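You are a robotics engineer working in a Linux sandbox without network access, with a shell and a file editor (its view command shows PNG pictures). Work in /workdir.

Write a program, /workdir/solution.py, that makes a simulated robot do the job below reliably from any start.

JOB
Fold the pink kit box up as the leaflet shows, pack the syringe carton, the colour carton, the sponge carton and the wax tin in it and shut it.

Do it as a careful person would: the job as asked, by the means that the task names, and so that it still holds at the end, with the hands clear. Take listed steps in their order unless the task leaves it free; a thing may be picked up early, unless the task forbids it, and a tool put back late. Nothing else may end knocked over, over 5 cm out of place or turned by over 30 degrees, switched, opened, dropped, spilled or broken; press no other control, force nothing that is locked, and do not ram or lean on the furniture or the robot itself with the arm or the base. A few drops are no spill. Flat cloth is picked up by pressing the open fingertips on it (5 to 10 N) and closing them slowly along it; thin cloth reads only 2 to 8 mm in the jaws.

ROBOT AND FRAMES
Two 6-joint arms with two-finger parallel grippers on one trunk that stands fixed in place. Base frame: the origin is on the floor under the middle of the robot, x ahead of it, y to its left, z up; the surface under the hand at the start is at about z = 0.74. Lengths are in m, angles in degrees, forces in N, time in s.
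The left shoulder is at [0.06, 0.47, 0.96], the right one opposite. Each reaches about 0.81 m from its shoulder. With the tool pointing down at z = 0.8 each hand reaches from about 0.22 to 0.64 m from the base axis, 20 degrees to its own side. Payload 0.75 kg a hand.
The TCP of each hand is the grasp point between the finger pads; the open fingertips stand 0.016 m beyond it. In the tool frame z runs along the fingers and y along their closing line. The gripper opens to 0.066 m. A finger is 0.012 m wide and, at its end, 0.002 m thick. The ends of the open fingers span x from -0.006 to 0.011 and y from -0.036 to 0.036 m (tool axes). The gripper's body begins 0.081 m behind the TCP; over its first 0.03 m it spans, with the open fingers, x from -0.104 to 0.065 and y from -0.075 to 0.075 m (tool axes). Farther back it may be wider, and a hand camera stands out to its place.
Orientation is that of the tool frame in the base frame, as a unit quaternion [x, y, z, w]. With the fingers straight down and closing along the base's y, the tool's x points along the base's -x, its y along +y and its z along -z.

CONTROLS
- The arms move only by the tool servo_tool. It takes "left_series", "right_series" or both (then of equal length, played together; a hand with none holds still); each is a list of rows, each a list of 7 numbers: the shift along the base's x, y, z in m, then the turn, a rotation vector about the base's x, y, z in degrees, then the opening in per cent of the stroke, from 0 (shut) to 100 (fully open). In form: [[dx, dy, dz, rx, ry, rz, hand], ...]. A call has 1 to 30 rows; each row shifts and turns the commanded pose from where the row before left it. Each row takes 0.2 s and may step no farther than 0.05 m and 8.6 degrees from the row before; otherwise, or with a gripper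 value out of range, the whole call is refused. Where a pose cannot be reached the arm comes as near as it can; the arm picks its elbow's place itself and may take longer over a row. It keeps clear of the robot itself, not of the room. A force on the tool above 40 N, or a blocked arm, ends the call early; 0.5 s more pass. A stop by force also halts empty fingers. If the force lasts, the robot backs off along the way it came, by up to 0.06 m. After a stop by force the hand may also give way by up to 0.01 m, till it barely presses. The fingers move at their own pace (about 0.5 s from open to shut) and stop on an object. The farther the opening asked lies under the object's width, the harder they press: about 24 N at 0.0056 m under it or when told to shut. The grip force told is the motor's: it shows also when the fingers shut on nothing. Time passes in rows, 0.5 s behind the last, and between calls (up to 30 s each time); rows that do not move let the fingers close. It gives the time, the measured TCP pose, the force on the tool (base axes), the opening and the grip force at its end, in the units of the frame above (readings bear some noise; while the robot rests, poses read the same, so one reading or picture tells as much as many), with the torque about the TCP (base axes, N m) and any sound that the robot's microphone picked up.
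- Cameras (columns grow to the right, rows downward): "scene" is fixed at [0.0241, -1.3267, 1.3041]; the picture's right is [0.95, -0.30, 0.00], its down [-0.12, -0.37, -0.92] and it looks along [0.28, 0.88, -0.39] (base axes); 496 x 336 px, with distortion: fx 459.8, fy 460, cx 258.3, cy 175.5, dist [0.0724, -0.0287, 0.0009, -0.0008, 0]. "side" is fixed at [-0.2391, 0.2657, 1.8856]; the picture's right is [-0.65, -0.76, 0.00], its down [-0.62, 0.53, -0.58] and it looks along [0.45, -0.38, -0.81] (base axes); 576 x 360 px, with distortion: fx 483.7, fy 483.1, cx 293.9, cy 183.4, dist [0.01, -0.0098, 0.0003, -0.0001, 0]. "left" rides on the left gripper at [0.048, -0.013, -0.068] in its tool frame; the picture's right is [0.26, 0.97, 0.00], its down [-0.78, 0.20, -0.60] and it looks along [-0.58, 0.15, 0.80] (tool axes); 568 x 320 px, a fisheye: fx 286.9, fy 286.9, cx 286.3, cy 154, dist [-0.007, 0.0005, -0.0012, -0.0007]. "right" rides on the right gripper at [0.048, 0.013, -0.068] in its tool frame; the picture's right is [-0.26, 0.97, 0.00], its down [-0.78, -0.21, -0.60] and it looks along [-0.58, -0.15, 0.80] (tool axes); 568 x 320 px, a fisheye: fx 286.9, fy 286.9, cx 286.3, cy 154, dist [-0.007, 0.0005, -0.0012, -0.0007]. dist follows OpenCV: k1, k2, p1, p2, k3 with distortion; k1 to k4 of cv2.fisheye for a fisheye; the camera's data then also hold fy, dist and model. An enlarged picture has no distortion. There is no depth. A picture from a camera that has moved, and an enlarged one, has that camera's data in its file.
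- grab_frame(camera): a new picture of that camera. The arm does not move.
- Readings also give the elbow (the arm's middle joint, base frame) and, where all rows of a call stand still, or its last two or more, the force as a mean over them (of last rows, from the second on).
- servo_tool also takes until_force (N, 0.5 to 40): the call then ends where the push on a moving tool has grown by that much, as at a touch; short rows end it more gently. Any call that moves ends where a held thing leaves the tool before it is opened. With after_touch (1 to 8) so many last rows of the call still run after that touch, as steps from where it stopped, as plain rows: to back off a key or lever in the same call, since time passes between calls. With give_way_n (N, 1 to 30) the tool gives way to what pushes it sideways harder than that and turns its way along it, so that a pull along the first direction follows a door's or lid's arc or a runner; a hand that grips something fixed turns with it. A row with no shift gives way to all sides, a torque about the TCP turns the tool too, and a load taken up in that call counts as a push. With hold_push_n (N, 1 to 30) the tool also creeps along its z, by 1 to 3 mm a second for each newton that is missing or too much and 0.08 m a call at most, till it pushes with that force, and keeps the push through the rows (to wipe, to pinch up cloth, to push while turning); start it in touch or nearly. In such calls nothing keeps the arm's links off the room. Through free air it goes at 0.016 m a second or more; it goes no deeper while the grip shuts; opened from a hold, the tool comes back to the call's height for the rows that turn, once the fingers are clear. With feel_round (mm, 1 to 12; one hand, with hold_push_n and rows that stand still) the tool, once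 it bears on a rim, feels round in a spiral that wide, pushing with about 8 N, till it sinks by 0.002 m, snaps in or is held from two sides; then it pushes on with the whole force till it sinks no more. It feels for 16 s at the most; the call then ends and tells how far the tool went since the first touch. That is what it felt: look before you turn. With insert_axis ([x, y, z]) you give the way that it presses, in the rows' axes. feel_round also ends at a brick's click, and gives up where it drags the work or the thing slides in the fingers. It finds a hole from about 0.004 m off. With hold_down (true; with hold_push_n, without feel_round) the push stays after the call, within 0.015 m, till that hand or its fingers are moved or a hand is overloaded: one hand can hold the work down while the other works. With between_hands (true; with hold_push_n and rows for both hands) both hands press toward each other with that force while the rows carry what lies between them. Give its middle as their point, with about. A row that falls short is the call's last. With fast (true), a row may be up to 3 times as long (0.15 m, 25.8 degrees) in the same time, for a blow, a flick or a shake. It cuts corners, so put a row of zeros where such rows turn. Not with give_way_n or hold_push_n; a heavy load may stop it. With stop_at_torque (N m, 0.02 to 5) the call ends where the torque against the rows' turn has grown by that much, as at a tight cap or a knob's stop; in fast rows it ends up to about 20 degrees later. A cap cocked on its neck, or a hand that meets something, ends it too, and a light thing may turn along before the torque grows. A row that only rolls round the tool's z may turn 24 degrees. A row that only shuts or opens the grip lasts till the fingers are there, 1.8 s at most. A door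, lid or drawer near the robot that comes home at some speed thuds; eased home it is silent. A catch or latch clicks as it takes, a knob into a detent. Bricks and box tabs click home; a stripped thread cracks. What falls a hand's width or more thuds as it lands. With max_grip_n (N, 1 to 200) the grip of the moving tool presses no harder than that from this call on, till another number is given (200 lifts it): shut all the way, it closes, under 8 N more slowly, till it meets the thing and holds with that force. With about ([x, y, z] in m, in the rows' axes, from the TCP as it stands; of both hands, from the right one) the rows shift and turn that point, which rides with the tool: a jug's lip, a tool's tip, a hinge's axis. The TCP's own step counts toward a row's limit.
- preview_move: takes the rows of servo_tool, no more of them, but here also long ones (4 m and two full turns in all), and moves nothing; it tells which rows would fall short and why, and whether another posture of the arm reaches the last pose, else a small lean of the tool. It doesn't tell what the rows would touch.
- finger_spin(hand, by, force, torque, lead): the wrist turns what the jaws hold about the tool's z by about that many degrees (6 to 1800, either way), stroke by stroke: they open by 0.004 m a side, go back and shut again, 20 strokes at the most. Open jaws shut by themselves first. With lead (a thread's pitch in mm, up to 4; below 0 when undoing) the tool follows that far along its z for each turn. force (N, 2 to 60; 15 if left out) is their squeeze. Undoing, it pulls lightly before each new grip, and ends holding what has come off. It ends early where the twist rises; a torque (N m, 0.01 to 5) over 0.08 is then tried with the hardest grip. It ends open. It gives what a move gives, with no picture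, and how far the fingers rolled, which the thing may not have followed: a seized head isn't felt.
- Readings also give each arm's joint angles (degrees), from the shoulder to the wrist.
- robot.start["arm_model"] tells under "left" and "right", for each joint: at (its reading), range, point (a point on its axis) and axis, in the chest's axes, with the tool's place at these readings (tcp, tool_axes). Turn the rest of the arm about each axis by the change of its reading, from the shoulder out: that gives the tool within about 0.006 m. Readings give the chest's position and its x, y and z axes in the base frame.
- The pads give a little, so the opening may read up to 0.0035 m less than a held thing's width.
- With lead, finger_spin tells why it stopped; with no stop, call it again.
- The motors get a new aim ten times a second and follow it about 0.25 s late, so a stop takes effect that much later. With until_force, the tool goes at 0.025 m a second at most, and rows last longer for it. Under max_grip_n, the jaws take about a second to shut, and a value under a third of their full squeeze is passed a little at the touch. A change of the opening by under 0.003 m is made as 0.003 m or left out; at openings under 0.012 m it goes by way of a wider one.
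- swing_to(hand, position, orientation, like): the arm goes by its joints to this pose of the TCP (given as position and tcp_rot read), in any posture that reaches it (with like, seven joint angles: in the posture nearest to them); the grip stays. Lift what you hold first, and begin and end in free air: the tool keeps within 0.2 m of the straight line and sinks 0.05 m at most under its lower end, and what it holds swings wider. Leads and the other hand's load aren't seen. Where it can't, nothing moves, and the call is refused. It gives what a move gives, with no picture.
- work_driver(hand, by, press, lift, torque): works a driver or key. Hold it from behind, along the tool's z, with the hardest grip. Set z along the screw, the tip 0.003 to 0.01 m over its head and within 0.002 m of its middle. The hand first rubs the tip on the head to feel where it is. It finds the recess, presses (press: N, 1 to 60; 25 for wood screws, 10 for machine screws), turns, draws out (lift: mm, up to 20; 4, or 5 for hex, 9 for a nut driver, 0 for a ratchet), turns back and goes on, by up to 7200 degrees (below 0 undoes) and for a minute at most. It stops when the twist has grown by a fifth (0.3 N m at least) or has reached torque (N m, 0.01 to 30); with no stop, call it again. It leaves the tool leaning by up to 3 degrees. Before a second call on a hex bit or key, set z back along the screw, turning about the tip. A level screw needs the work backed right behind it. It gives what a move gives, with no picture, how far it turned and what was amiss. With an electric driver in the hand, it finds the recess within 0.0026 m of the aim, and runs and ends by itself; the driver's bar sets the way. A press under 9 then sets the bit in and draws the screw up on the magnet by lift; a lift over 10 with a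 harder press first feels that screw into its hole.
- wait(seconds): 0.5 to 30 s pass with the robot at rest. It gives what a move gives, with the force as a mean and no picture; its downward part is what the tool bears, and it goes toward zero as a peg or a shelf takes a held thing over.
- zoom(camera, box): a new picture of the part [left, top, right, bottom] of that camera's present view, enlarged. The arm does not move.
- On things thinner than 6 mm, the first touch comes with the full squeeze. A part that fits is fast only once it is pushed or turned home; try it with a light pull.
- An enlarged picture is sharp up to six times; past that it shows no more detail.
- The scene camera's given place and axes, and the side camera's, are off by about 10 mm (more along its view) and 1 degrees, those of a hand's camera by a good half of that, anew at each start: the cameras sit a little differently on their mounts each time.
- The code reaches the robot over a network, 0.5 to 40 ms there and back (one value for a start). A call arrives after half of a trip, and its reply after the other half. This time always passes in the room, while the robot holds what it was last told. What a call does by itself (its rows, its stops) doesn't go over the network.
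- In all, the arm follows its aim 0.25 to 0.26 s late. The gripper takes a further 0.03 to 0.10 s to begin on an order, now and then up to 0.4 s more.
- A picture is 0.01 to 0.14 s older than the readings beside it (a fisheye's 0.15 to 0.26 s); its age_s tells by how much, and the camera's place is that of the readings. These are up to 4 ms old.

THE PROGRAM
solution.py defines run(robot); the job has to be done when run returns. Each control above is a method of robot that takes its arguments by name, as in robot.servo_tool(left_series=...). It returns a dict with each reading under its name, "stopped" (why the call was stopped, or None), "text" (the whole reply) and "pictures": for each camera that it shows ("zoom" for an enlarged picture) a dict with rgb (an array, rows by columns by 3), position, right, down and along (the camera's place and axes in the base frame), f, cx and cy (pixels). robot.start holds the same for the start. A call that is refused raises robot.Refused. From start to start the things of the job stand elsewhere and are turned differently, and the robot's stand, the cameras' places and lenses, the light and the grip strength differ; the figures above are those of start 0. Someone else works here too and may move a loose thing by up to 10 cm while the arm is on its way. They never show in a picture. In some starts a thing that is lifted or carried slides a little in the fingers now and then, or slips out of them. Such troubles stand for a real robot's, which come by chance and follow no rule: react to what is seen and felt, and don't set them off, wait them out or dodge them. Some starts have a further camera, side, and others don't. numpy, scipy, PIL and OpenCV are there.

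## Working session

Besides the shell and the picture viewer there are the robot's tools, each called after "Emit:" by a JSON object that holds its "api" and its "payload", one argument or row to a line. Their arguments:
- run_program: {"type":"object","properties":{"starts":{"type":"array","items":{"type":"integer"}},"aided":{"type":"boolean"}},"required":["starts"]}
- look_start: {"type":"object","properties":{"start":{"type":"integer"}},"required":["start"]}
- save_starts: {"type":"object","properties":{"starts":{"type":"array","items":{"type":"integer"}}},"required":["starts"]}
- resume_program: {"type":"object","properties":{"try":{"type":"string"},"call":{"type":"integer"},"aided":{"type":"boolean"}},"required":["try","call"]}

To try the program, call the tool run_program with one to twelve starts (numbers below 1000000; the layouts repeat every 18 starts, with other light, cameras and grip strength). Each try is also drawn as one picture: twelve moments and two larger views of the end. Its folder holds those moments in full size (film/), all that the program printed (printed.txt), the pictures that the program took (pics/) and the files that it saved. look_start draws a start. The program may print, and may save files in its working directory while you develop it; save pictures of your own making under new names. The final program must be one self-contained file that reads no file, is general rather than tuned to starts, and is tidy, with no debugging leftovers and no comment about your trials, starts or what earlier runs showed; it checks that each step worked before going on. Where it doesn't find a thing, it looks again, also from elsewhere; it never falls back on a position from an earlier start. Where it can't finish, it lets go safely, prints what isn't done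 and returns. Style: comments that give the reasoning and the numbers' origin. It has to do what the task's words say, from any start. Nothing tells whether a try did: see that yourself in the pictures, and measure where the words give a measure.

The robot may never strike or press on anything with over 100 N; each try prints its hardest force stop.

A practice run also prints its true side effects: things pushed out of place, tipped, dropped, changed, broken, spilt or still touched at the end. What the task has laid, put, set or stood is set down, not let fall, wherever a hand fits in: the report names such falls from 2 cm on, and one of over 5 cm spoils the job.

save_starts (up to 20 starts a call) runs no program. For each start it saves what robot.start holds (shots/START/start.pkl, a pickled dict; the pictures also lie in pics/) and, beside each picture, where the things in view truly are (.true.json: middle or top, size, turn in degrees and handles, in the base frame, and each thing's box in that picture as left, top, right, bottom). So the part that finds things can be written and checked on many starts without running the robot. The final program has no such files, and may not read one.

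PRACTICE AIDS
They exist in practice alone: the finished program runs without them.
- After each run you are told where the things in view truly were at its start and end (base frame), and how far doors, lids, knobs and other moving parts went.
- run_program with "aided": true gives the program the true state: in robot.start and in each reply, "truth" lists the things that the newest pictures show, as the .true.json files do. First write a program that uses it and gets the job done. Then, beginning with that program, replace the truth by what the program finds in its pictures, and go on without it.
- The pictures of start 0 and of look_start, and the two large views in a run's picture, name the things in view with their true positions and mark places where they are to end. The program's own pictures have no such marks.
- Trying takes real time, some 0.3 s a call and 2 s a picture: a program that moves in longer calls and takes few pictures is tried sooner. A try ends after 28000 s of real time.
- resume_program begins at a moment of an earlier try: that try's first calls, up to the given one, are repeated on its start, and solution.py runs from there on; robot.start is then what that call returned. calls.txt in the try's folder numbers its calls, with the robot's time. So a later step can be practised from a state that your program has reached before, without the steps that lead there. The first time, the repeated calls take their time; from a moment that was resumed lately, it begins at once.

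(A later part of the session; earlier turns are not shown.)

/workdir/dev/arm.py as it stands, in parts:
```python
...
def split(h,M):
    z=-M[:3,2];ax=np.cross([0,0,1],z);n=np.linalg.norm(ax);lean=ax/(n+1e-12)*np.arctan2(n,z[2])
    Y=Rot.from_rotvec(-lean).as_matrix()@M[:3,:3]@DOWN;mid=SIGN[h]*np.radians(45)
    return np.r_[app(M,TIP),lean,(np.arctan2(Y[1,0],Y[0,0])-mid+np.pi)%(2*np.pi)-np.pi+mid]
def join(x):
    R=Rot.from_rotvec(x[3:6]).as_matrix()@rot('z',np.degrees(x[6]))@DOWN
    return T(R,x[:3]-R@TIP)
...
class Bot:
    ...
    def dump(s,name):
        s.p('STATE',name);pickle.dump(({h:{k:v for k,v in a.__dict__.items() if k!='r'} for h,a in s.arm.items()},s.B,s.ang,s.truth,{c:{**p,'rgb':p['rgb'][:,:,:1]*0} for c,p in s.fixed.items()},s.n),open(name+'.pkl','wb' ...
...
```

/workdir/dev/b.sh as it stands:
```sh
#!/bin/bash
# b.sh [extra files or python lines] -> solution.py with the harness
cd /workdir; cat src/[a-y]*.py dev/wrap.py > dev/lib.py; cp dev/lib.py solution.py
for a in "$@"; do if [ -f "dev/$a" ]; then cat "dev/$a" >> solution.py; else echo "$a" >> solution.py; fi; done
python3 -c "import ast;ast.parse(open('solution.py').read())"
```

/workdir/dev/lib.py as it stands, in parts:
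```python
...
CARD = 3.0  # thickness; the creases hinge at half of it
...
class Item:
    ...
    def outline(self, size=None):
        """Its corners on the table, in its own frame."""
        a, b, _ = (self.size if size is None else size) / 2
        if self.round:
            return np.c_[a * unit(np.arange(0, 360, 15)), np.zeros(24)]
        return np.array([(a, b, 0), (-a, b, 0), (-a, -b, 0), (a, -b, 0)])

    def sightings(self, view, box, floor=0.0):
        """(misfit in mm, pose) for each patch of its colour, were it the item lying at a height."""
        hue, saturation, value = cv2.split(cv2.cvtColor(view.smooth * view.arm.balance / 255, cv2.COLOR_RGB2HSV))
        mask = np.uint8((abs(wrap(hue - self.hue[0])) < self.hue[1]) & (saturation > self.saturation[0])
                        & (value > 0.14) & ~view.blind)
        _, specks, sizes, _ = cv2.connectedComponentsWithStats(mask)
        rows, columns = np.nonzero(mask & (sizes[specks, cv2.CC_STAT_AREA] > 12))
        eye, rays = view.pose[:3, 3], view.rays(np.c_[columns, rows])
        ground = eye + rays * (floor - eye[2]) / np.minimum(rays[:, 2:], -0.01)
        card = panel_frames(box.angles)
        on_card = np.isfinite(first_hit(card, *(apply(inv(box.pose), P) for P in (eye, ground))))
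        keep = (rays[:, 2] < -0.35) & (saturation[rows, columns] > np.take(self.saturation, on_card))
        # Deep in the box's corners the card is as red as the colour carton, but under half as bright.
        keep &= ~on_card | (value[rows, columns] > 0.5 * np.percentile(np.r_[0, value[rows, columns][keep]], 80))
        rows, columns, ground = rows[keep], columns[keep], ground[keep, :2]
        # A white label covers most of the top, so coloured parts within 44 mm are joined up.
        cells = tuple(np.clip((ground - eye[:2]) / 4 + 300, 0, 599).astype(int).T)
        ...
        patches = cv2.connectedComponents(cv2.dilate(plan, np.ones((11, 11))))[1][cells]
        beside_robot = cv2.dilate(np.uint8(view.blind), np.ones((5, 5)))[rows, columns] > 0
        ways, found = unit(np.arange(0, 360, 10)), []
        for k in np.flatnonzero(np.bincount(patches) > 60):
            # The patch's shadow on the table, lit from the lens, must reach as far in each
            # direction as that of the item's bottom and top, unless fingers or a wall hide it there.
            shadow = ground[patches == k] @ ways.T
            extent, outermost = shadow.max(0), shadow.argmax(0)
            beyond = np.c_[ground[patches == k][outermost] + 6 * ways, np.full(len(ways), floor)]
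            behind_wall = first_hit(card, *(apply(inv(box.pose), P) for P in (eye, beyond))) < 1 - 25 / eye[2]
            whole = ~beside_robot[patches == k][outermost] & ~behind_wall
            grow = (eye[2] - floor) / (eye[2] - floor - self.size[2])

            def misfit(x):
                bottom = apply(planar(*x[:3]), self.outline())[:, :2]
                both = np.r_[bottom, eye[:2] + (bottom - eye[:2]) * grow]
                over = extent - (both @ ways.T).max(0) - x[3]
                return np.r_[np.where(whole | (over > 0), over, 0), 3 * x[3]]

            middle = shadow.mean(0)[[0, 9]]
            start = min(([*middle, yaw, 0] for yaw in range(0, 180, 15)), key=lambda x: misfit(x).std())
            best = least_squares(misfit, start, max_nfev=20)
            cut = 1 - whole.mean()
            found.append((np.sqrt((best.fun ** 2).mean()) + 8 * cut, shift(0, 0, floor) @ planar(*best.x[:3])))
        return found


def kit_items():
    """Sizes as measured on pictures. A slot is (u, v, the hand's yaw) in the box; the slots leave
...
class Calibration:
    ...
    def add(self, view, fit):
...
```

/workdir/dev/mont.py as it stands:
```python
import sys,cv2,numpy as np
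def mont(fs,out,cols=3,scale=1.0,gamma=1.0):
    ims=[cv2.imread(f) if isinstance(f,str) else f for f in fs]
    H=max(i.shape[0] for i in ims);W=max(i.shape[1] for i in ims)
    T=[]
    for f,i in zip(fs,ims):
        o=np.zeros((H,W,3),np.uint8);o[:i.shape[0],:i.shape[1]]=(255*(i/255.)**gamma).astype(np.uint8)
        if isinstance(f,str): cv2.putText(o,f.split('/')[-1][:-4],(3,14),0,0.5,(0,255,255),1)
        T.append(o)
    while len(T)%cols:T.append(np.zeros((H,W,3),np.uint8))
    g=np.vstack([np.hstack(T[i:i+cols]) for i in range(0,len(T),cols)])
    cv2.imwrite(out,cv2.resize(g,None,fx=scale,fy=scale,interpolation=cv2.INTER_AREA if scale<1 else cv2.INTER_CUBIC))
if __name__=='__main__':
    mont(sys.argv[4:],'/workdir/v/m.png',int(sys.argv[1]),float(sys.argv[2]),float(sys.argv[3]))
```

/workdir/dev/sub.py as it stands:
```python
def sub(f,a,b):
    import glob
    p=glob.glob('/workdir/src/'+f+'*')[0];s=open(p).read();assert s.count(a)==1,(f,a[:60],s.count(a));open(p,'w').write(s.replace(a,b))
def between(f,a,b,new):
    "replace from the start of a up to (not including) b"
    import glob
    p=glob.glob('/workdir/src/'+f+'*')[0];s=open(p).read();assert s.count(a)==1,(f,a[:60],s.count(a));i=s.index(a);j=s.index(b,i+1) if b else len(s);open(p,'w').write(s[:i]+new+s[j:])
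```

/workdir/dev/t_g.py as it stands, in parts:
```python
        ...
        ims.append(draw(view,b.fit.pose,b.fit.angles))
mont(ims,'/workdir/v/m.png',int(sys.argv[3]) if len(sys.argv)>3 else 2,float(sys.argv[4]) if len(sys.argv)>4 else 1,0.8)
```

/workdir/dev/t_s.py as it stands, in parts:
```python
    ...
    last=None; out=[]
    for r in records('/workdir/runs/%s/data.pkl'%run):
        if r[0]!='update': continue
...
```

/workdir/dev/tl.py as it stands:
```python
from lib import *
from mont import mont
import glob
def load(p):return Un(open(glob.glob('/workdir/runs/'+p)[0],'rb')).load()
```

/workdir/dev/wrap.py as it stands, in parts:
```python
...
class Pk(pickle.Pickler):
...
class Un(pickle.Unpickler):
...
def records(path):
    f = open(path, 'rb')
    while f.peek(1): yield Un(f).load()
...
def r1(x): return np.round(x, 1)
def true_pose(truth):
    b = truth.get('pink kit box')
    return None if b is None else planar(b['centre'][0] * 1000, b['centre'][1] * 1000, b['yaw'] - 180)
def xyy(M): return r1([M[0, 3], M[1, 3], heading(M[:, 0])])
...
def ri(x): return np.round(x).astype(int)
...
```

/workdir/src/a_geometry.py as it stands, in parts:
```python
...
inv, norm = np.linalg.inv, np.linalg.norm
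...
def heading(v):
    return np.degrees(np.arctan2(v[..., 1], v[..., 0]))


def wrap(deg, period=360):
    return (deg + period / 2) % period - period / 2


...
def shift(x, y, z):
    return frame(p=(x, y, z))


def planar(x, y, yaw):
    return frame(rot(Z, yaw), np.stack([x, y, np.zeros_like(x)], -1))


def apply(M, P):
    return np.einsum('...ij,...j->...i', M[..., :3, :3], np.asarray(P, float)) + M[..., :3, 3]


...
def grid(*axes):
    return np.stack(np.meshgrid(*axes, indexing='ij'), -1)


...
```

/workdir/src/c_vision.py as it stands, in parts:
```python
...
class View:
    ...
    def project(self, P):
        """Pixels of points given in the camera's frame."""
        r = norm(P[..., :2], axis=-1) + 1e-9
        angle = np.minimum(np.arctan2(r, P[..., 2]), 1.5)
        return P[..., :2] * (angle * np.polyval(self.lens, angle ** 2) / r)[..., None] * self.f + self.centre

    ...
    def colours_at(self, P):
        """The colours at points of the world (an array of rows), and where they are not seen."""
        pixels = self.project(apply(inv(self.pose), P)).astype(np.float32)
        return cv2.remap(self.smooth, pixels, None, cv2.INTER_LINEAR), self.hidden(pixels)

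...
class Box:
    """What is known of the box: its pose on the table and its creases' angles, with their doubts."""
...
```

```bash
cd /workdir/dev; cat > o.sh <<'E'
#!/bin/bash
# o.sh [grep pattern] [width] [run] : out.txt of the newest run call; U=n keeps only n lines of each kind
n=${3:-$(ls /workdir/runs | tail -1 | cut -c1-3)}
for d in /workdir/runs/${n}*; do echo "== $(basename $d)"; sed -e 's/  */ /g' -e 's/\[ /[/g' -e 's/\. / /g' -e 's/\.\]/]/g' $d/out.txt | grep -E -v "${V:-^[0-9]+ w }" | grep -E "${1:-.}" | awk -v u=${U:-9999} '{k=$0; gsub(/[-0-9.]+/,"",k); if(++c[k]<=u)print}' | cut -c1-${2:-170}; done
E
cat > t_i.py <<'E'
# t_i.py run:call ... -> montage of sight records with their sightings
from tl import *
ims=[]
for a in sys.argv[1:]:
    run,c=a.split(':');c=int(c)
    for r in records('/workdir/runs/%s/data.pkl'%run):
        if r[0]=='sight' and r[1]>=c:
            _,n,view,name,pose,angles,T=r;box=Box();box.pose,box.angles=pose,angles
            it=[i for i in kit_items() if i.name==name][0];t=T.get(name)
            S=it.sightings(view,box);im=view.rgb[...,::-1].copy();im[view.blind]=im[view.blind]//2+np.uint8((90,0,0))
            for m,M in S:
                for z in (0,19):cv2.polylines(im,[np.int32(view.project(apply(shift(0,0,z)@M,it.outline())))],True,(0,255,0),1)
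            cv2.putText(im,'%s %d %s'%(run[4:],n,name[:3]),(3,14),0,.5,(0,255,255));ims.append(im)
            print(run,n,name[:3],'true',t and (ri(np.array(t['centre'][:2])*1000),round(t['yaw'])),[(round(m,1),ri(xyy(M)).tolist()) for m,M in S]);break
mont(ims,'/workdir/v/m.png',2,1.0,0.8)
E
PYTHONPATH=.:$PYTHONPATH python3 t_i.py 076_start0:191 076_start13:1175 076_start7:896 076_start7:894
```

```text
076_start0 191 spo true (array([529, -23]), -40) [(np.float64(7.4), [525, -23, 48])]
076_start13 1175 syr true (array([488, 300]), -179) [(np.float64(13.8), [492, 290, 12])]
076_start7 896 syr true (array([563, 341]), 31) [(np.float64(9.0), [564, 332, 27])]
076_start7 894 syr true (array([563, 341]), 31) [(np.float64(2.7), [567, 337, 31])]
```

View /workdir/v/m.png

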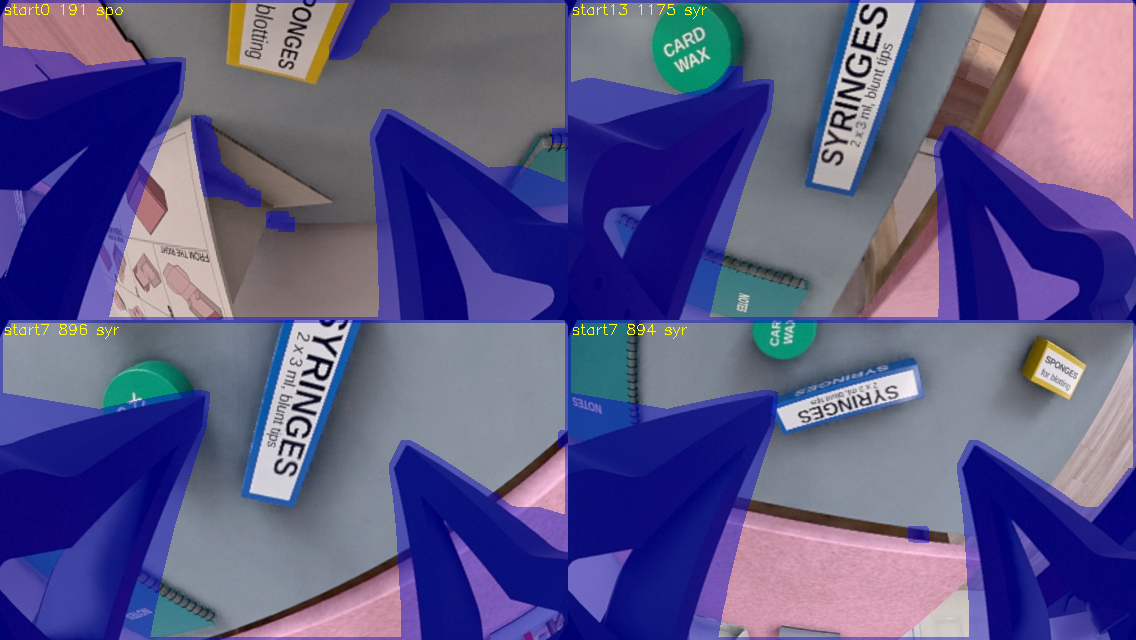

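```bash
cd /workdir/dev; ./o.sh . 130 076_start10 | awk '$1>=1150 && $1<=1470' | grep -v ' ! ' | head -40;  ./o.sh . 130 076_start6 | awk '$1>=1025 && $1<=1310' | grep -v ' ! ' | head -40
```

```text
1152 bring [420 99 -91]
1154 see l ok 142/0.81 [420 78 0] err [-1.5 -2.5 0.7] wt=90(87) fbe=93(92)?19
1162 pick spo l True at [526 323 31] err [-1.6 -3.7 2.1] lean 0 w 54.9 G 6.6
1171 see l ok 59/0.64 [431 78 -1] err [9.6 -2.7 0.1] wt=90(87) fbe=93(92)?26
1173 see l ok 55/0.64 [442 78 -1] err [21.1 -2.2 -0.2] wt=90(87) fbe=93(92)?30
1175 see l ok 54/0.68 [453 78 -1] err [31.9 -2.2 -0.4] wt=90(87) fbe=93(92)?30
1175 TROUBLE Trouble('the box is not where it was') hover<pack<attempt
1183 bring [526 323 31]
1190 see l ok 98/0.81 [420 78 0] err [-1.4 -2.9 0.7] wt=90(87) fbe=93(92)?30
1199 pick spo l True at [525 321 32] err [-0.9 -2.6 2 ] lean 0 w 54.9 G 7.2
1206 see l ok 62/0.67 [428 78 -1] err [6.9 -2.7 -0.4] wt=90(87) fbe=92(92)?26
1208 see l ok 57/0.65 [435 78 -2] err [14.4 -2.4 -1.1] wt=90(87) fbe=92(92)?30
1219 bring [486 86 88]
1221 see l ok 139/0.75 [418 78 0] err [-2.5 -3.1 0.5] wt=90(87) fbe=92(92)?30 nbe=104(94)
1223 see l ok 227/0.76 [420 76 0] err [-1 -4.7 0.6] wt=90(87) fbe=92(92)?30 nbe=102(94)
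1225 see l ok 125/0.68 [419 79 0] err [-1.8 -2.5 0.6] wt=90(87) fbe=91(92) nbe=102(94)
1298 TROUBLE Trouble('the syringe carton was not found') find<inspect_box<pack<attempt
1300 see l ok 116/0.82 [422 79 0] err [0.6 -1.7 0.7] wt=90(87) nbe=102(94)?4
1340 pick spo l True at [490 87 87] err [1.2 -2.4 1 ] lean 30 w 54.9 G 6.7
1351 bring [512 228 0]
1361 pick spo l True at [513 234 -1] err [-1.9 -2.4 -0.4] lean 0 w 54.9 G 7.5
1371 see l ok 60/0.69 [426 78 -1] err [4.7 -2.8 0.1] wt=90(87) nbe=102(94)?4
1383 bring [476 87 89]
1385 see l ok 138/0.69 [421 78 0] err [0.1 -2.5 0.6] wt=90(87) nbe=106(94)
1387 see l ok 236/0.74 [420 76 -1] err [-1.4 -5.3 0.4] wt=90(87) nbe=106(94)
1389 see l ok 139/0.77 [419 78 -1] err [-1.6 -3.3 0.3] wt=90(87) nbe=106(94)
1466 TROUBLE Trouble('the colour carton was not found') find<inspect_box<pack<attempt
1468 see l ok 110/0.78 [421 78 -1] err [0.1 -2.8 0.3] wt=90(87) nbe=108(94)
1027 pick syr l True at [526 198 155] err [8.9 -2.5 -0.3] lean 0 w 29.2 G 6.5
1034 see l ok 69/0.63 [376 36 1] err [22.6 -6.3 -2.9]
1036 see l FAIL 48/0.43 [376 36 1] err [22.6 -6.3 -2.9] nbe=91(91)?22
1038 see l ok 140/0.76 [358 38 4] err [5.1 -3.8 -0.3] nbe=90(91)
1040 see l ok 72/0.66 [372 38 2] err [19.2 -4.4 -2.5]
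1040 TROUBLE Trouble('the box is not where it was') hover<pack<attempt
1053 bring [526 198 155]
1060 see l ok 131/0.86 [359 38 4] err [6.2 -3.9 -0.2]
1070 pick syr l True at [528 196 155] err [7.8 -3.5 -0.3] lean 0 w 29.2 G 6.3
1078 see l ok 69/0.63 [374 37 1] err [20.9 -5.1 -2.8]
1080 see l FAIL 54/0.50 [374 37 1] err [20.9 -5.1 -2.8]
1082 see l ok 134/0.75 [358 37 4] err [4.8 -4 -0.1]
1084 see l ok 72/0.66 [367 38 2] err [14.1 -3.9 -1.6]
1084 TROUBLE Trouble('the box is not where it was') hover<pack<attempt
1095 bring [528 196 155]
1102 see l ok 166/0.87 [359 38 4] err [5.7 -3.9 -0.2]
1111 pick syr l True at [530 194 156] err [7.9 -3.5 0.7] lean 0 w 29.2 G 6.3
1119 see l ok 74/0.68 [368 38 2] err [14.6 -4 -1.8]
1121 see l FAIL 52/0.48 [368 38 2] err [14.6 -4 -1.8]
1123 see l ok 125/0.73 [362 37 3] err [8.6 -4.3 -0.7]
1125 see l ok 74/0.73 [362 37 4] err [8.5 -4.9 -0.5]
1136 bring [365 -12 -176]
1138 see l ok 223/0.88 [358 37 4] err [4.7 -3.9 -0.1]
1147 pick col l True at [607 242 -1] err [8 -2.9 0.1] lean 10 w 41.2 G 6.5
1156 see l ok 119/0.84 [361 38 4] err [7.5 -3.7 -0.4]
1166 bring [359 58 -86]
1168 see l ok 204/0.86 [358 37 4] err [4.4 -4.1 -0.2]
1176 pick spo l True at [289 218 0] err [8.8 -3.1 0.5] lean 0 w 54.7 G 6.5
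1186 see l ok 83/0.60 [366 38 2] err [12.9 -3.7 -2.1] nbe=91(91)?5
1188 see l FAIL 59/0.43 [366 38 2] err [12.9 -3.7 -2.1] nbe=91(91)?5
1190 see l ok 105/0.62 [364 37 3] err [10.8 -4.9 -1.2] nbe=92(91)
1201 bring [414 49 93]
1203 see l ok 211/0.88 [358 38 4] err [4.9 -3.6 -0.2]
1212 pick wax l True at [377 264 76] err [10.1 -2.9 0 ] lean 0 w 47.3 G 7.2
1221 see l ok 86/0.79 [359 38 4] err [6.1 -3.2 -0.1]
1229 bring [308 47 4]
1231 see l ok 221/0.88 [358 37 4] err [5 -4 -0.1]
1233 see l ok 299/0.87 [360 38 4] err [7.3 -3.1 -0.2]
1235 see l ok 203/0.82 [360 37 4] err [6.5 -4.2 -0.2]
1304 TROUBLE Trouble('the colour carton was not found') find<inspect_box<pack<attempt
```

```bash
cd /workdir/dev; cat > t_j.py <<'E'
# in-box sightings against the truth
from tl import *
import pickle,os
if not os.path.exists('/tmp/inbox.pkl') or len(sys.argv)>1:
    R=[]
    for p in sorted(glob.glob('/workdir/runs/07[3-9]*/data.pkl')):
        for r in records(p):
            if r[0]=='sight':
                t=r[6].get(r[3]);B=true_pose(r[6])
                if t and B is not None and t['centre'][2]>0.7505 and t['centre'][2]<0.76:R.append((p.split('/')[-2],*r[1:]))
    Pk(open('/tmp/inbox.pkl','wb')).dump(R)
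R=Un(open('/tmp/inbox.pkl','rb')).load()
from collections import defaultdict
D=defaultdict(list)
for run,n,view,name,pose,angles,T in R:
    if view.arm.side!='left':continue
    box=Box();box.pose,box.angles=pose,angles;it=[i for i in kit_items() if i.name==name][0];t=T[name]
    L=inv(true_pose(T))@planar(t['centre'][0]*1000,t['centre'][1]*1000,t['yaw'])
    if norm(view.pose[:2,3]-pose[:2,3])>230:continue
    S=[(m,inv(pose)@M) for m,M in it.sightings(view,box)];S=[s for s in S if norm(s[1][:2,3])<130]
    if not S:D[name].append('%s:%d none'%(run[1:3]+run[9:],n));continue
    m,M=min(S,key=lambda s:s[0]);D[name].append('%s:%d %.0f/%.0f/%.0f'%(run[1:3]+run[9:],n,m,norm(M[:2,3]-L[:2,3]),0 if it.round else abs(wrap(heading(M[:,0])-heading(L[:,0]),180))))
for k,v in D.items():print(k,len(v),'; '.join(v[::max(1,len(v)//36)]))
E
PYTHONPATH=.:$PYTHONPATH python3 t_j.py 1
```

```text
syringe carton 58 733:905 4/2/2; 733:927 3/3/1; 733:951 3/3/2; 751:1144 6/2/0; 751:1169 4/2/2; 751:1193 5/4/1; 751:1221 4/1/2; 753:795 4/3/2; 753:818 4/2/2; 753:850 none; 753:852 5/22/2; 758:836 2/2/1; 758:860 2/2/1; 758:885 2/3/2; 758:909 2/2/1; 7610:1125 5/2/0; 7610:1154 6/3/4; 7610:1221 7/7/6; 7610:1223 7/100/9; 7610:1225 none; 7610:1227 4/3/0; 7610:1229 10/1/2; 7610:1229 10/1/2; 7610:1250 8/1/0; 7610:1252 8/16/2; 7610:1252 8/16/2; 7610:1254 6/3/0; 7610:1256 7/1/2; 7610:1256 7/1/2; 7610:1277 7/2/1; 7610:1279 9/11/6; 7610:1279 9/11/6; 7610:1385 6/2/3; 7610:1495 8/8/6; 7610:1497 19/37/28; 7610:1499 22/51/47; 7610:1501 4/3/0; 7610:1503 7/17/8; 7610:1503 7/17/8; 7610:1505 6/3/2; 7610:1507 15/21/1; 7610:1507 15/21/1; 7610:1528 4/2/0; 7610:1530 9/13/8; 7610:1530 9/13/8; 7610:1551 4/2/0; 7611:1106 3/4/2; 7611:1129 3/3/1; 7611:1166 3/4/2; 7611:1196 5/3/2; 7616:899 3/2/1; 7616:933 5/4/1; 7616:963 4/2/0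; 7616:995 1/2/1; 766:1138 3/3/1; 766:1168 3/3/1; 766:1203 2/4/1; 766:1231 3/3/1
colour carton 81 733:927 2/2/0; 733:953 3/2/2; 733:957 3/1/1; 733:959 1/3/1; 733:963 2/1/4; 733:984 3/1/1; 733:986 1/2/0; 733:990 2/1/3; 733:1011 2/1/1; 733:1013 1/2/1; 751:1193 1/1/0; 753:818 1/2/1; 758:860 1/1/0; 758:909 1/1/0; 7610:1221 2/1/1; 7610:1387 8/108/1; 7610:1391 7/13/17; 7610:1393 10/100/5; 7610:1416 6/30/87; 7610:1418 6/10/10; 7610:1420 8/113/2; 7610:1443 8/112/14; 7610:1445 7/14/25; 7610:1447 5/3/6; 7610:1497 39/26/77; 7610:1553 18/28/85; 7610:1555 11/76/89; 7610:1578 8/121/89; 7610:1580 8/132/31; 7610:1582 21/35/76; 7610:1605 3/3/0; 7611:1166 2/1/0; 7616:933 4/2/1; 7616:995 3/3/0; 766:1203 1/2/1; 766:1233 28/18/79; 766:1237 6/10/16; 766:1239 33/21/86; 766:1262 27/31/77; 766:1283 7/14/19; 766:1285 28/31/78
sponge carton 29 733:951 2/6/0; 733:1037 1/4/0; 733:1043 1/4/0; 733:1049 2/4/0; 751:1193 2/4/0; 751:1221 2/5/0; 758:885 2/6/1; 758:909 2/5/0; 7610:1221 2/2/4; 7610:1223 4/4/1; 7610:1303 5/3/3; 7610:1305 3/7/0; 7610:1305 3/7/0; 7610:1307 4/3/0; 7610:1309 3/7/1; 7610:1309 3/7/1; 7610:1330 4/2/0; 7610:1332 3/7/0; 7610:1334 4/2/0; 7610:1385 2/2/1; 7610:1495 2/1/2; 7611:1166 4/5/1; 7611:1196 4/5/2; 7616:963 4/4/3; 7616:965 1/3/1; 7616:995 2/5/0; 7616:997 1/3/1; 766:1203 2/4/3; 766:1231 2/4/1
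wax tin 6 751:1221 2/1/0; 758:909 1/2/0; 7610:1495 5/1/0; 7611:1196 2/0/0; 7616:995 1/1/0; 766:1231 1/3/0
```

```bash
cd /workdir/dev; sed -i 's/np.int32(view.project(apply(shift(0,0,z)@M,it.outline())))\],True,(0,255,0),1)/np.int32(view.project(apply(inv(view.pose)@shift(0,0,z)@M,it.outline())))],True,(0,255,0),1)/' t_i.py; cat > t_k.py <<'E'
from tl import *
R=Un(open('/tmp/inbox.pkl','rb')).load();ims=[]
for a in sys.argv[1:]:
    run,c,nm=a.split(':')
    _,n,view,name,pose,angles,T=[r for r in R if r[0]==run and r[1]==int(c) and r[3][:3]==nm][0]
    box=Box();box.pose,box.angles=pose,angles;it=[i for i in kit_items() if i.name==name][0]
    im=view.rgb[...,::-1].copy()
    hue,sat,val=cv2.split(cv2.cvtColor(view.smooth*view.arm.balance/255,cv2.COLOR_RGB2HSV))
    m=(abs(wrap(hue-it.hue[0]))<it.hue[1])&(sat>it.saturation[1])&(val>.14)&~view.blind
    im2=im.copy();im2[m]=(0,255,0);im2[view.blind]//=3
    ims+=[im[:260,60:500],im2[:260,60:500]]
mont(ims,'/workdir/v/m.png',2,1.0,0.8)
E
PYTHONPATH=.:$PYTHONPATH python3 t_k.py 076_start10:1385:col 076_start6:1231:col 076_start10:1221:syr
```

```text
(no output)
```

View /workdir/v/m.png

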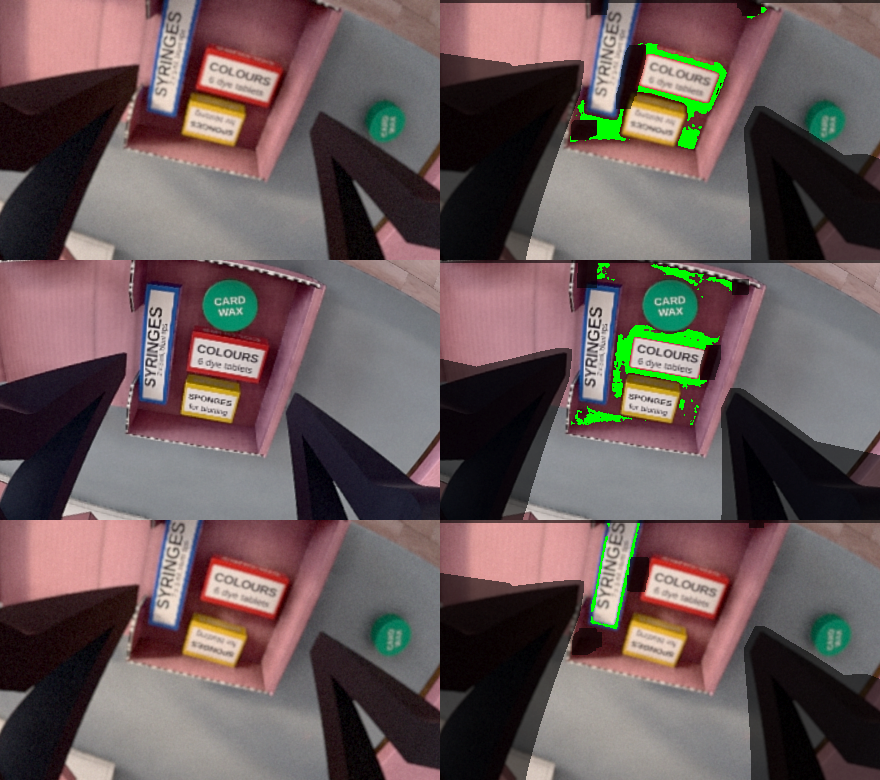

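```bash
cd /workdir/dev; awk '/^class View/{f=1} /^class Fit|^def fit_mount|^def search/{f=0} f' ../src/c_vision.py | head -70; cat > t_l.py <<'E'
from tl import *
R=Un(open('/tmp/inbox.pkl','rb')).load();ims=[]
for run,c in (('076_start6',1231),('076_start10',1495),('075_start8',909)):
    _,n,view,name,pose,angles,T=[r for r in R if r[0]==run and r[1]==c][0]
    col,hid=view.colours_at(apply(pose,grid(np.arange(-100,101,.5),np.arange(-85,86,.5),[22])[:,:,0]))
    im=np.uint8(np.clip(col*view.arm.balance,0,255))[...,::-1].copy();im[::20,::20]=(0,255,255);ims.append(im)
mont(ims,'/workdir/v/m.png',3,1.2,0.8)
E
PYTHONPATH=.:$PYTHONPATH python3 t_l.py
```

```text
class View:
    """A picture of a hand's fisheye camera, with the arm's readings at that moment."""

    def __init__(self, picture, arm):
        self.arm, self.q, self.width = arm, arm.q, arm.width
        self.rgb = picture['rgb']
        self.f = np.array([picture['f'], picture.get('fy', picture['f'])])
        self.centre = np.array([picture['cx'], picture['cy']])
        self.lens = np.r_[picture['dist'][3::-1], 1]
        self.size = np.array(self.rgb.shape[1::-1])
        self.smooth = cv2.GaussianBlur(self.rgb.astype(np.float32), (0, 0), 0.8)
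        # Red minus green is high on the card, lit or shaded, and about 0 on all else near it.
        self.pink = self.smooth[..., 0] - self.smooth[..., 1]

    @property
    def pose(self):
        """The camera in the world, by the arm's present calibration."""
        return forward(self.arm.side, self.q + self.arm.offset) @ self.arm.mount

    def project(self, P):
        """Pixels of points given in the camera's frame."""
        r = norm(P[..., :2], axis=-1) + 1e-9
        angle = np.minimum(np.arctan2(r, P[..., 2]), 1.5)
        return P[..., :2] * (angle * np.polyval(self.lens, angle ** 2) / r)[..., None] * self.f + self.centre

    def rays(self, pixels):
        """Directions of pixels in the world."""
        p = (pixels - self.centre) / self.f
        angle = r = norm(p, axis=-1, keepdims=True) + 1e-9
        for _ in range(5):
            angle = r / np.polyval(self.lens, angle ** 2)
        return np.concatenate([p / r * np.sin(angle), np.cos(angle)], -1) @ self.pose[:3, :3].T

    @cached_property
    def blind(self):
        """The hand's own fingers, by their shape, and whatever else is black and broad."""
        mask = cv2.morphologyEx(np.uint8(self.smooth.max(2) < 50), cv2.MORPH_OPEN, np.ones((7, 7)))
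        to_camera = inv(self.arm.mount)
        for s in (-1, 1):
            # Sections of a finger: height above its end, and its extent along the tool's x.
            sections = np.array([[(x, s * (self.width / 2 + y), 16 - h)
                                  for x in xs for y in (0, 2.1 + 0.44 * min(h, 58))]
                                 for h, *xs in ((0, 8.5, -1.35), (40, 17, -16), (52, 28, -20),
                                                (62, 30, -24), (80, 24, -26))])
            for a, b in zip(sections, sections[1:]):
                for k in (0, 0.25, 0.5, 0.75):
                    piece = self.project(apply(to_camera, np.r_[a + (b - a) * k, a + (b - a) * (k + 0.25)]))
                    cv2.fillConvexPoly(mask, cv2.convexHull(piece.astype(np.int32)), 1)
        mask = cv2.dilate(mask, np.ones((9, 9)))
        mask[:3] = mask[-3:] = mask[:, :3] = mask[:, -3:] = 1
        return mask > 0

    def hidden(self, pixels):
        i = np.clip(np.round(pixels), 0, self.size - 1).astype(int)
        return self.blind[i[..., 1], i[..., 0]]

    def colours_at(self, P):
        """The colours at points of the world (an array of rows), and where they are not seen."""
        pixels = self.project(apply(inv(self.pose), P)).astype(np.float32)
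        return cv2.remap(self.smooth, pixels, None, cv2.INTER_LINEAR), self.hidden(pixels)

    def edge_normals(self, C, P, along, across):
        """Pixels and normals of model edges, and how many pixels a shift of 1 mm moves them."""
        pixels = self.project(apply(C, P))
        J = np.stack([self.project(apply(C, P + 0.1 * e)) - pixels for e in (X, Y, Z)], -1) * 10
        normals = np.einsum('nij,nj->ni', J, along)[:, ::-1] * (1, -1)
        normals /= norm(normals, axis=1, keepdims=True) + 1e-9
        gain = np.einsum('ni,nij->nj', normals, J)
        sense = np.sign((gain * across).sum(1))[:, None]
        return pixels, normals * sense, gain * sense
```

View /workdir/v/m.png

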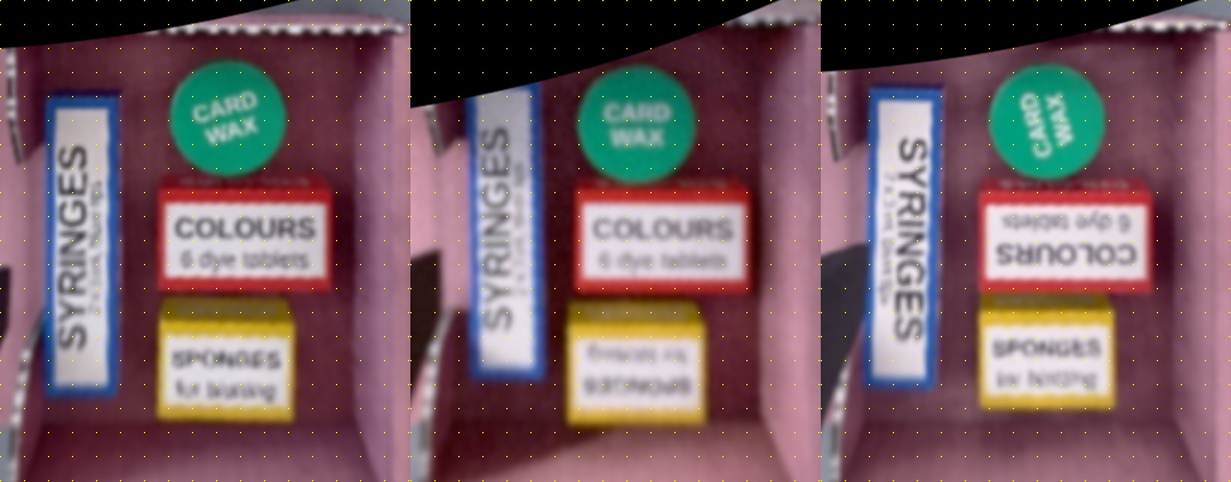

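```bash
cd /workdir/dev; cat > /tmp/e.py <<'E'
from sub import *
sub('d_','''        hue, saturation, value = cv2.split(cv2.cvtColor(view.smooth * view.arm.balance / 255, cv2.COLOR_RGB2HSV))
        mask = np.uint8((abs(wrap(hue - self.hue[0])) < self.hue[1]) & (saturation > self.saturation[0])
                        & (value > 0.14) & ~view.blind)
''','''        own, saturation, value = self._own_colour(view.smooth * view.arm.balance)
        mask = np.uint8(own & ~view.blind)
''')
sub('d_','''    def sightings(self, view, box, floor=0.0):''','''    def _own_colour(self, rgb):
        """Which pixels have its colour; also their saturation and brightness."""
        hue, saturation, value = cv2.split(cv2.cvtColor(rgb / 255, cv2.COLOR_RGB2HSV))
        own = (abs(wrap(hue - self.hue[0])) < self.hue[1]) & (saturation > self.saturation[0]) & (value > 0.14)
        return own, saturation, value

    def match_in(self, view, box):
        """How well (0 to 1) its top is seen between the box's walls, and at what pose.

        The shaded floor in there is deep red, which spoils outlines. So this goes by the white
        label within its 4 mm border of colour; the tin is green all over.
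        """
        plan = grid(np.arange(-100, 101), np.arange(-85, 86), [CARD + self.size[2]])[:, :, 0]
        colours, hidden = view.colours_at(apply(box.pose, plan))
        own, saturation, _ = self._own_colour(colours * view.arm.balance)
        own, plain = np.float32(own & ~hidden), np.float32((saturation < 0.3) & ~hidden)
        reach, best = np.ceil(norm(self.size[:2]) / 2), (0, None)
        around = grid(*[np.arange(-reach, reach + 1)] * 2, [0])[:, :, 0]

        def share(image, part):
            return cv2.filter2D(image, -1, np.float32(part / part.sum()), borderType=cv2.BORDER_CONSTANT)

        for yaw in range(0, 1 if self.round else 180, 3):
            P = abs(apply(planar(0, 0, -yaw), around)[..., :2])
            depth = self.size[0] / 2 - norm(P, axis=-1) if self.round else (self.size[:2] / 2 - P).min(-1)
            score = share(own, (0 < depth) & (depth < 4)) * share(np.maximum(plain, own * self.round), depth > 5)
            k = np.unravel_index(score.argmax(), score.shape)
            best = max(best, (score[k], box.pose @ planar(*plan[k][:2], yaw)), key=lambda found: found[0])
        return best

    def sightings(self, view, box):''')
sub('d_','''for each patch of its colour, were it the item lying at a height."""''','''for each patch of its colour, were it the item lying on the table."""''')
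sub('d_','rays * (floor - eye[2]) / np.minimum','rays * -eye[2] / np.minimum')
sub('d_','np.full(len(ways), floor)','np.zeros(len(ways))')
sub('d_','grow = (eye[2] - floor) / (eye[2] - floor - self.size[2])','grow = eye[2] / (eye[2] - self.size[2])')
sub('d_','shift(0, 0, floor) @ planar(*best.x[:3])','planar(*best.x[:3])')
E
PYTHONPATH=.:$PYTHONPATH python3 /tmp/e.py; ./b.sh; cat > t_m.py <<'E'
from tl import *
R=Un(open('/tmp/inbox.pkl','rb')).load()
from collections import defaultdict
D=defaultdict(list);seen=set();t0=time.time()
for run,n,view,name,pose,angles,T in R:
    if view.arm.side!='left' or (run,n) in seen or norm(view.pose[:2,3]-pose[:2,3])>230 or view.pose[2,3]<200:continue
    seen.add((run,n));box=Box();box.pose,box.angles=pose,angles
    if norm(pose[:2,3]-true_pose(T)[:2,3])>15 or len(seen)%2:continue
    for it in kit_items():
        t=T.get(it.name);s,M=it.match_in(view,box)
        if t and t['centre'][2]>0.7505:
            L=inv(true_pose(T))@planar(t['centre'][0]*1000,t['centre'][1]*1000,t['yaw']);M=L if M is None else inv(pose)@M
            D[it.name].append('%.0f/%.0f/%.0f'%(100*s,norm(M[:2,3]-L[:2,3]),0 if it.round else abs(wrap(heading(M[:,0])-heading(L[:,0]),180))))
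        else:D[it.name+' absent'].append('%.0f'%(100*s))
for k,v in D.items():print(k,len(v),' '.join(v))
print(time.time()-t0)
E
PYTHONPATH=.:$PYTHONPATH python3 t_m.py
```

```text
syringe carton 50 81/1/0 40/1/0 40/1/0 37/1/0 28/2/0 34/2/0 30/2/0 24/1/0 20/0/0 68/0/1 85/1/1 73/1/1 37/1/2 58/1/2 65/1/2 35/3/1 8/4/1 58/1/1 49/1/1 49/2/1 52/1/1 12/4/1 8/4/1 8/4/1 36/4/1 8/3/1 9/1/1 0/0/0 2/36/11 7/1/1 2/36/8 17/4/1 50/2/1 43/3/1 46/2/1 54/2/1 0/0/0 2/37/14 0/0/0 81/1/0 86/1/0 73/2/1 68/1/1 81/1/1 85/1/0 93/1/0 12/4/0 43/1/0 37/1/0 26/1/0
colour carton 47 81/1/0 85/1/0 76/2/0 84/1/0 77/2/0 85/2/0 79/2/0 77/2/0 77/2/0 86/0/0 81/1/0 86/0/0 63/1/0 83/2/0 85/2/0 84/1/0 84/3/0 82/3/0 68/4/0 84/3/0 83/3/0 54/3/0 38/1/0 46/3/0 83/4/0 76/4/0 85/2/0 1/110/24 78/3/0 77/3/0 33/11/0 83/6/0 82/3/0 84/3/0 80/3/0 81/4/0 1/91/78 78/4/0 38/10/0 71/1/0 78/0/0 81/1/0 83/1/1 84/0/1 83/2/1 83/2/1 79/1/1
sponge carton absent 9 0 0 0 0 0 0 0 0 0
wax tin absent 35 0 0 0 0 0 0 0 0 0 0 0 0 0 0 0 0 0 0 0 0 0 0 0 0 0 0 0 0 0 0 0 0 0 0 0
sponge carton 41 88/1/0 85/1/0 86/2/0 86/2/0 87/2/0 85/2/0 84/1/0 86/1/0 83/1/0 82/1/0 76/2/3 80/3/3 77/4/3 80/4/3 77/3/3 76/3/3 75/4/3 75/4/3 77/4/0 80/2/0 67/4/0 0/0/0 63/2/0 73/3/0 66/4/0 79/4/0 83/3/0 82/3/0 81/3/0 82/3/0 0/0/0 47/3/0 10/53/84 79/1/0 78/1/0 84/1/0 85/1/1 83/1/1 84/2/1 85/2/1 85/2/1
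wax tin 15 80/1/0 100/1/0 75/5/0 70/3/0 60/3/0 61/3/0 67/3/0 0/0/0 76/1/0 23/1/0 100/1/0 61/1/0 100/1/0 100/1/0 100/1/0
colour carton absent 3 0 0 19
37.748080015182495
```

```bash
cd /workdir/dev; cat > t_n.py <<'E'
from tl import *
R=Un(open('/tmp/inbox.pkl','rb')).load();seen=set()
for run,n,view,name,pose,angles,T in R:
    if view.arm.side!='left' or run in seen or norm(view.pose[:2,3]-pose[:2,3])>230 or name[:3]!='syr':continue
    box=Box();box.pose,box.angles=pose,angles;it=kit_items()[0];s,M=it.match_in(view,box)
    if s<0.07 or (run=='076_start10' and n<1220):continue
    seen.add(run)
    col,h=view.colours_at(apply(M,grid(np.arange(-40,41,2),np.arange(-17,-8),[22])[:,:,0]))
    hsv=cv2.cvtColor(np.float32(col.mean(0)[None]*view.arm.balance/255),cv2.COLOR_RGB2HSV)[0]
    print(run,round(s,2),' '.join('%.0f/%.2f'%(a,b) for a,b,c in hsv))
E
PYTHONPATH=.:$PYTHONPATH python3 t_n.py
```

```text
073_start3 0.78 330/0.35 304/0.29 256/0.37 230/0.55 222/0.73 221/0.70 222/0.45 229/0.20 247/0.08
075_start1 0.8 329/0.32 281/0.28 236/0.41 223/0.68 219/0.76 220/0.58 223/0.27 236/0.08 312/0.03
075_start3 0.74 325/0.33 293/0.29 252/0.37 230/0.55 223/0.70 221/0.65 222/0.43 227/0.22 241/0.11
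075_start8 0.77 304/0.26 266/0.32 238/0.41 226/0.60 222/0.64 222/0.50 227/0.27 242/0.11 273/0.06
076_start10 0.43 318/0.30 279/0.31 249/0.40 233/0.52 227/0.57 226/0.46 227/0.31 230/0.19 240/0.11
076_start11 0.81 324/0.33 288/0.30 246/0.39 227/0.62 221/0.75 221/0.63 225/0.34 239/0.12 275/0.07
076_start16 0.73 304/0.32 260/0.38 232/0.52 223/0.70 221/0.69 221/0.49 225/0.25 237/0.12 258/0.08
076_start6 0.85 302/0.27 261/0.35 235/0.48 225/0.66 222/0.67 222/0.48 225/0.26 233/0.13 256/0.07
```

```bash
cd /workdir/dev; cat > t_o.py <<'E'
# table sightings against the truth, for hue windows
from tl import *
import os
if not os.path.exists('/tmp/ontable.pkl'):
    R=[]
    for p in sorted(glob.glob('/workdir/runs/07[3-9]*/data.pkl')):
        seen=set()
        for r in records(p):
            if r[0]=='sight':
                t=r[6].get(r[3]);key=(r[3],*np.round(r[2].q/3))
                if t and t['centre'][2]<0.7505 and key not in seen:seen.add(key);R.append((p.split('/')[-2],*r[1:]))
    Pk(open('/tmp/ontable.pkl','wb')).dump(R)
R=Un(open('/tmp/ontable.pkl','rb')).load()
for nm,hues in (('syr',((217,12),(222,17))),('col',(None,)),('spo',(None,)),('wax',(None,))):
  for hue in hues:
    out=[]
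    for run,n,view,name,pose,angles,T in R:
        if name[:3]!=nm or view.pose[2,3]<200:continue
        box=Box();box.pose,box.angles=pose,angles;it=[i for i in kit_items() if i.name==name][0];t=T[name]
        if hue:it.hue=hue
        S=[(m,norm(M[:2,3]-np.array(t['centre'][:2])*1000)) for m,M in it.sightings(view,box)]
        out.append(min(S) if S else (99,0))
    o=np.array(out);print(nm,hue,len(o),'misfit quartiles',r1(np.percentile(o[:,0],[25,50,75,90])),'<2.5:',(o[:,0]<2.5).sum(),'worst err <2.5/<4.5/<6.5',[r1(o[o[:,0]<k,1].max()) for k in (2.5,4.5,6.5)])
E
PYTHONPATH=.:$PYTHONPATH python3 t_o.py
```

```text
syr (217, 12) 73 misfit quartiles [0.6 0.9 3.8 7.5] <2.5: 48 worst err <2.5/<4.5/<6.5 [np.float64(9.7), np.float64(9.7), np.float64(10.9)]
syr (222, 17) 73 misfit quartiles [0.6 0.9 3.8 7.5] <2.5: 48 worst err <2.5/<4.5/<6.5 [np.float64(9.7), np.float64(9.7), np.float64(10.9)]
col None 34 misfit quartiles [0.6 0.7 0.8 3.5] <2.5: 28 worst err <2.5/<4.5/<6.5 [np.float64(10.5), np.float64(10.5), np.float64(10.7)]
spo None 65 misfit quartiles [0.5 0.6 0.7 3.4] <2.5: 56 worst err <2.5/<4.5/<6.5 [np.float64(9.1), np.float64(9.1), np.float64(9.1)]
wax None 31 misfit quartiles [0.4 0.5 0.5 0.6] <2.5: 29 worst err <2.5/<4.5/<6.5 [np.float64(10.5), np.float64(10.5), np.float64(10.5)]
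```

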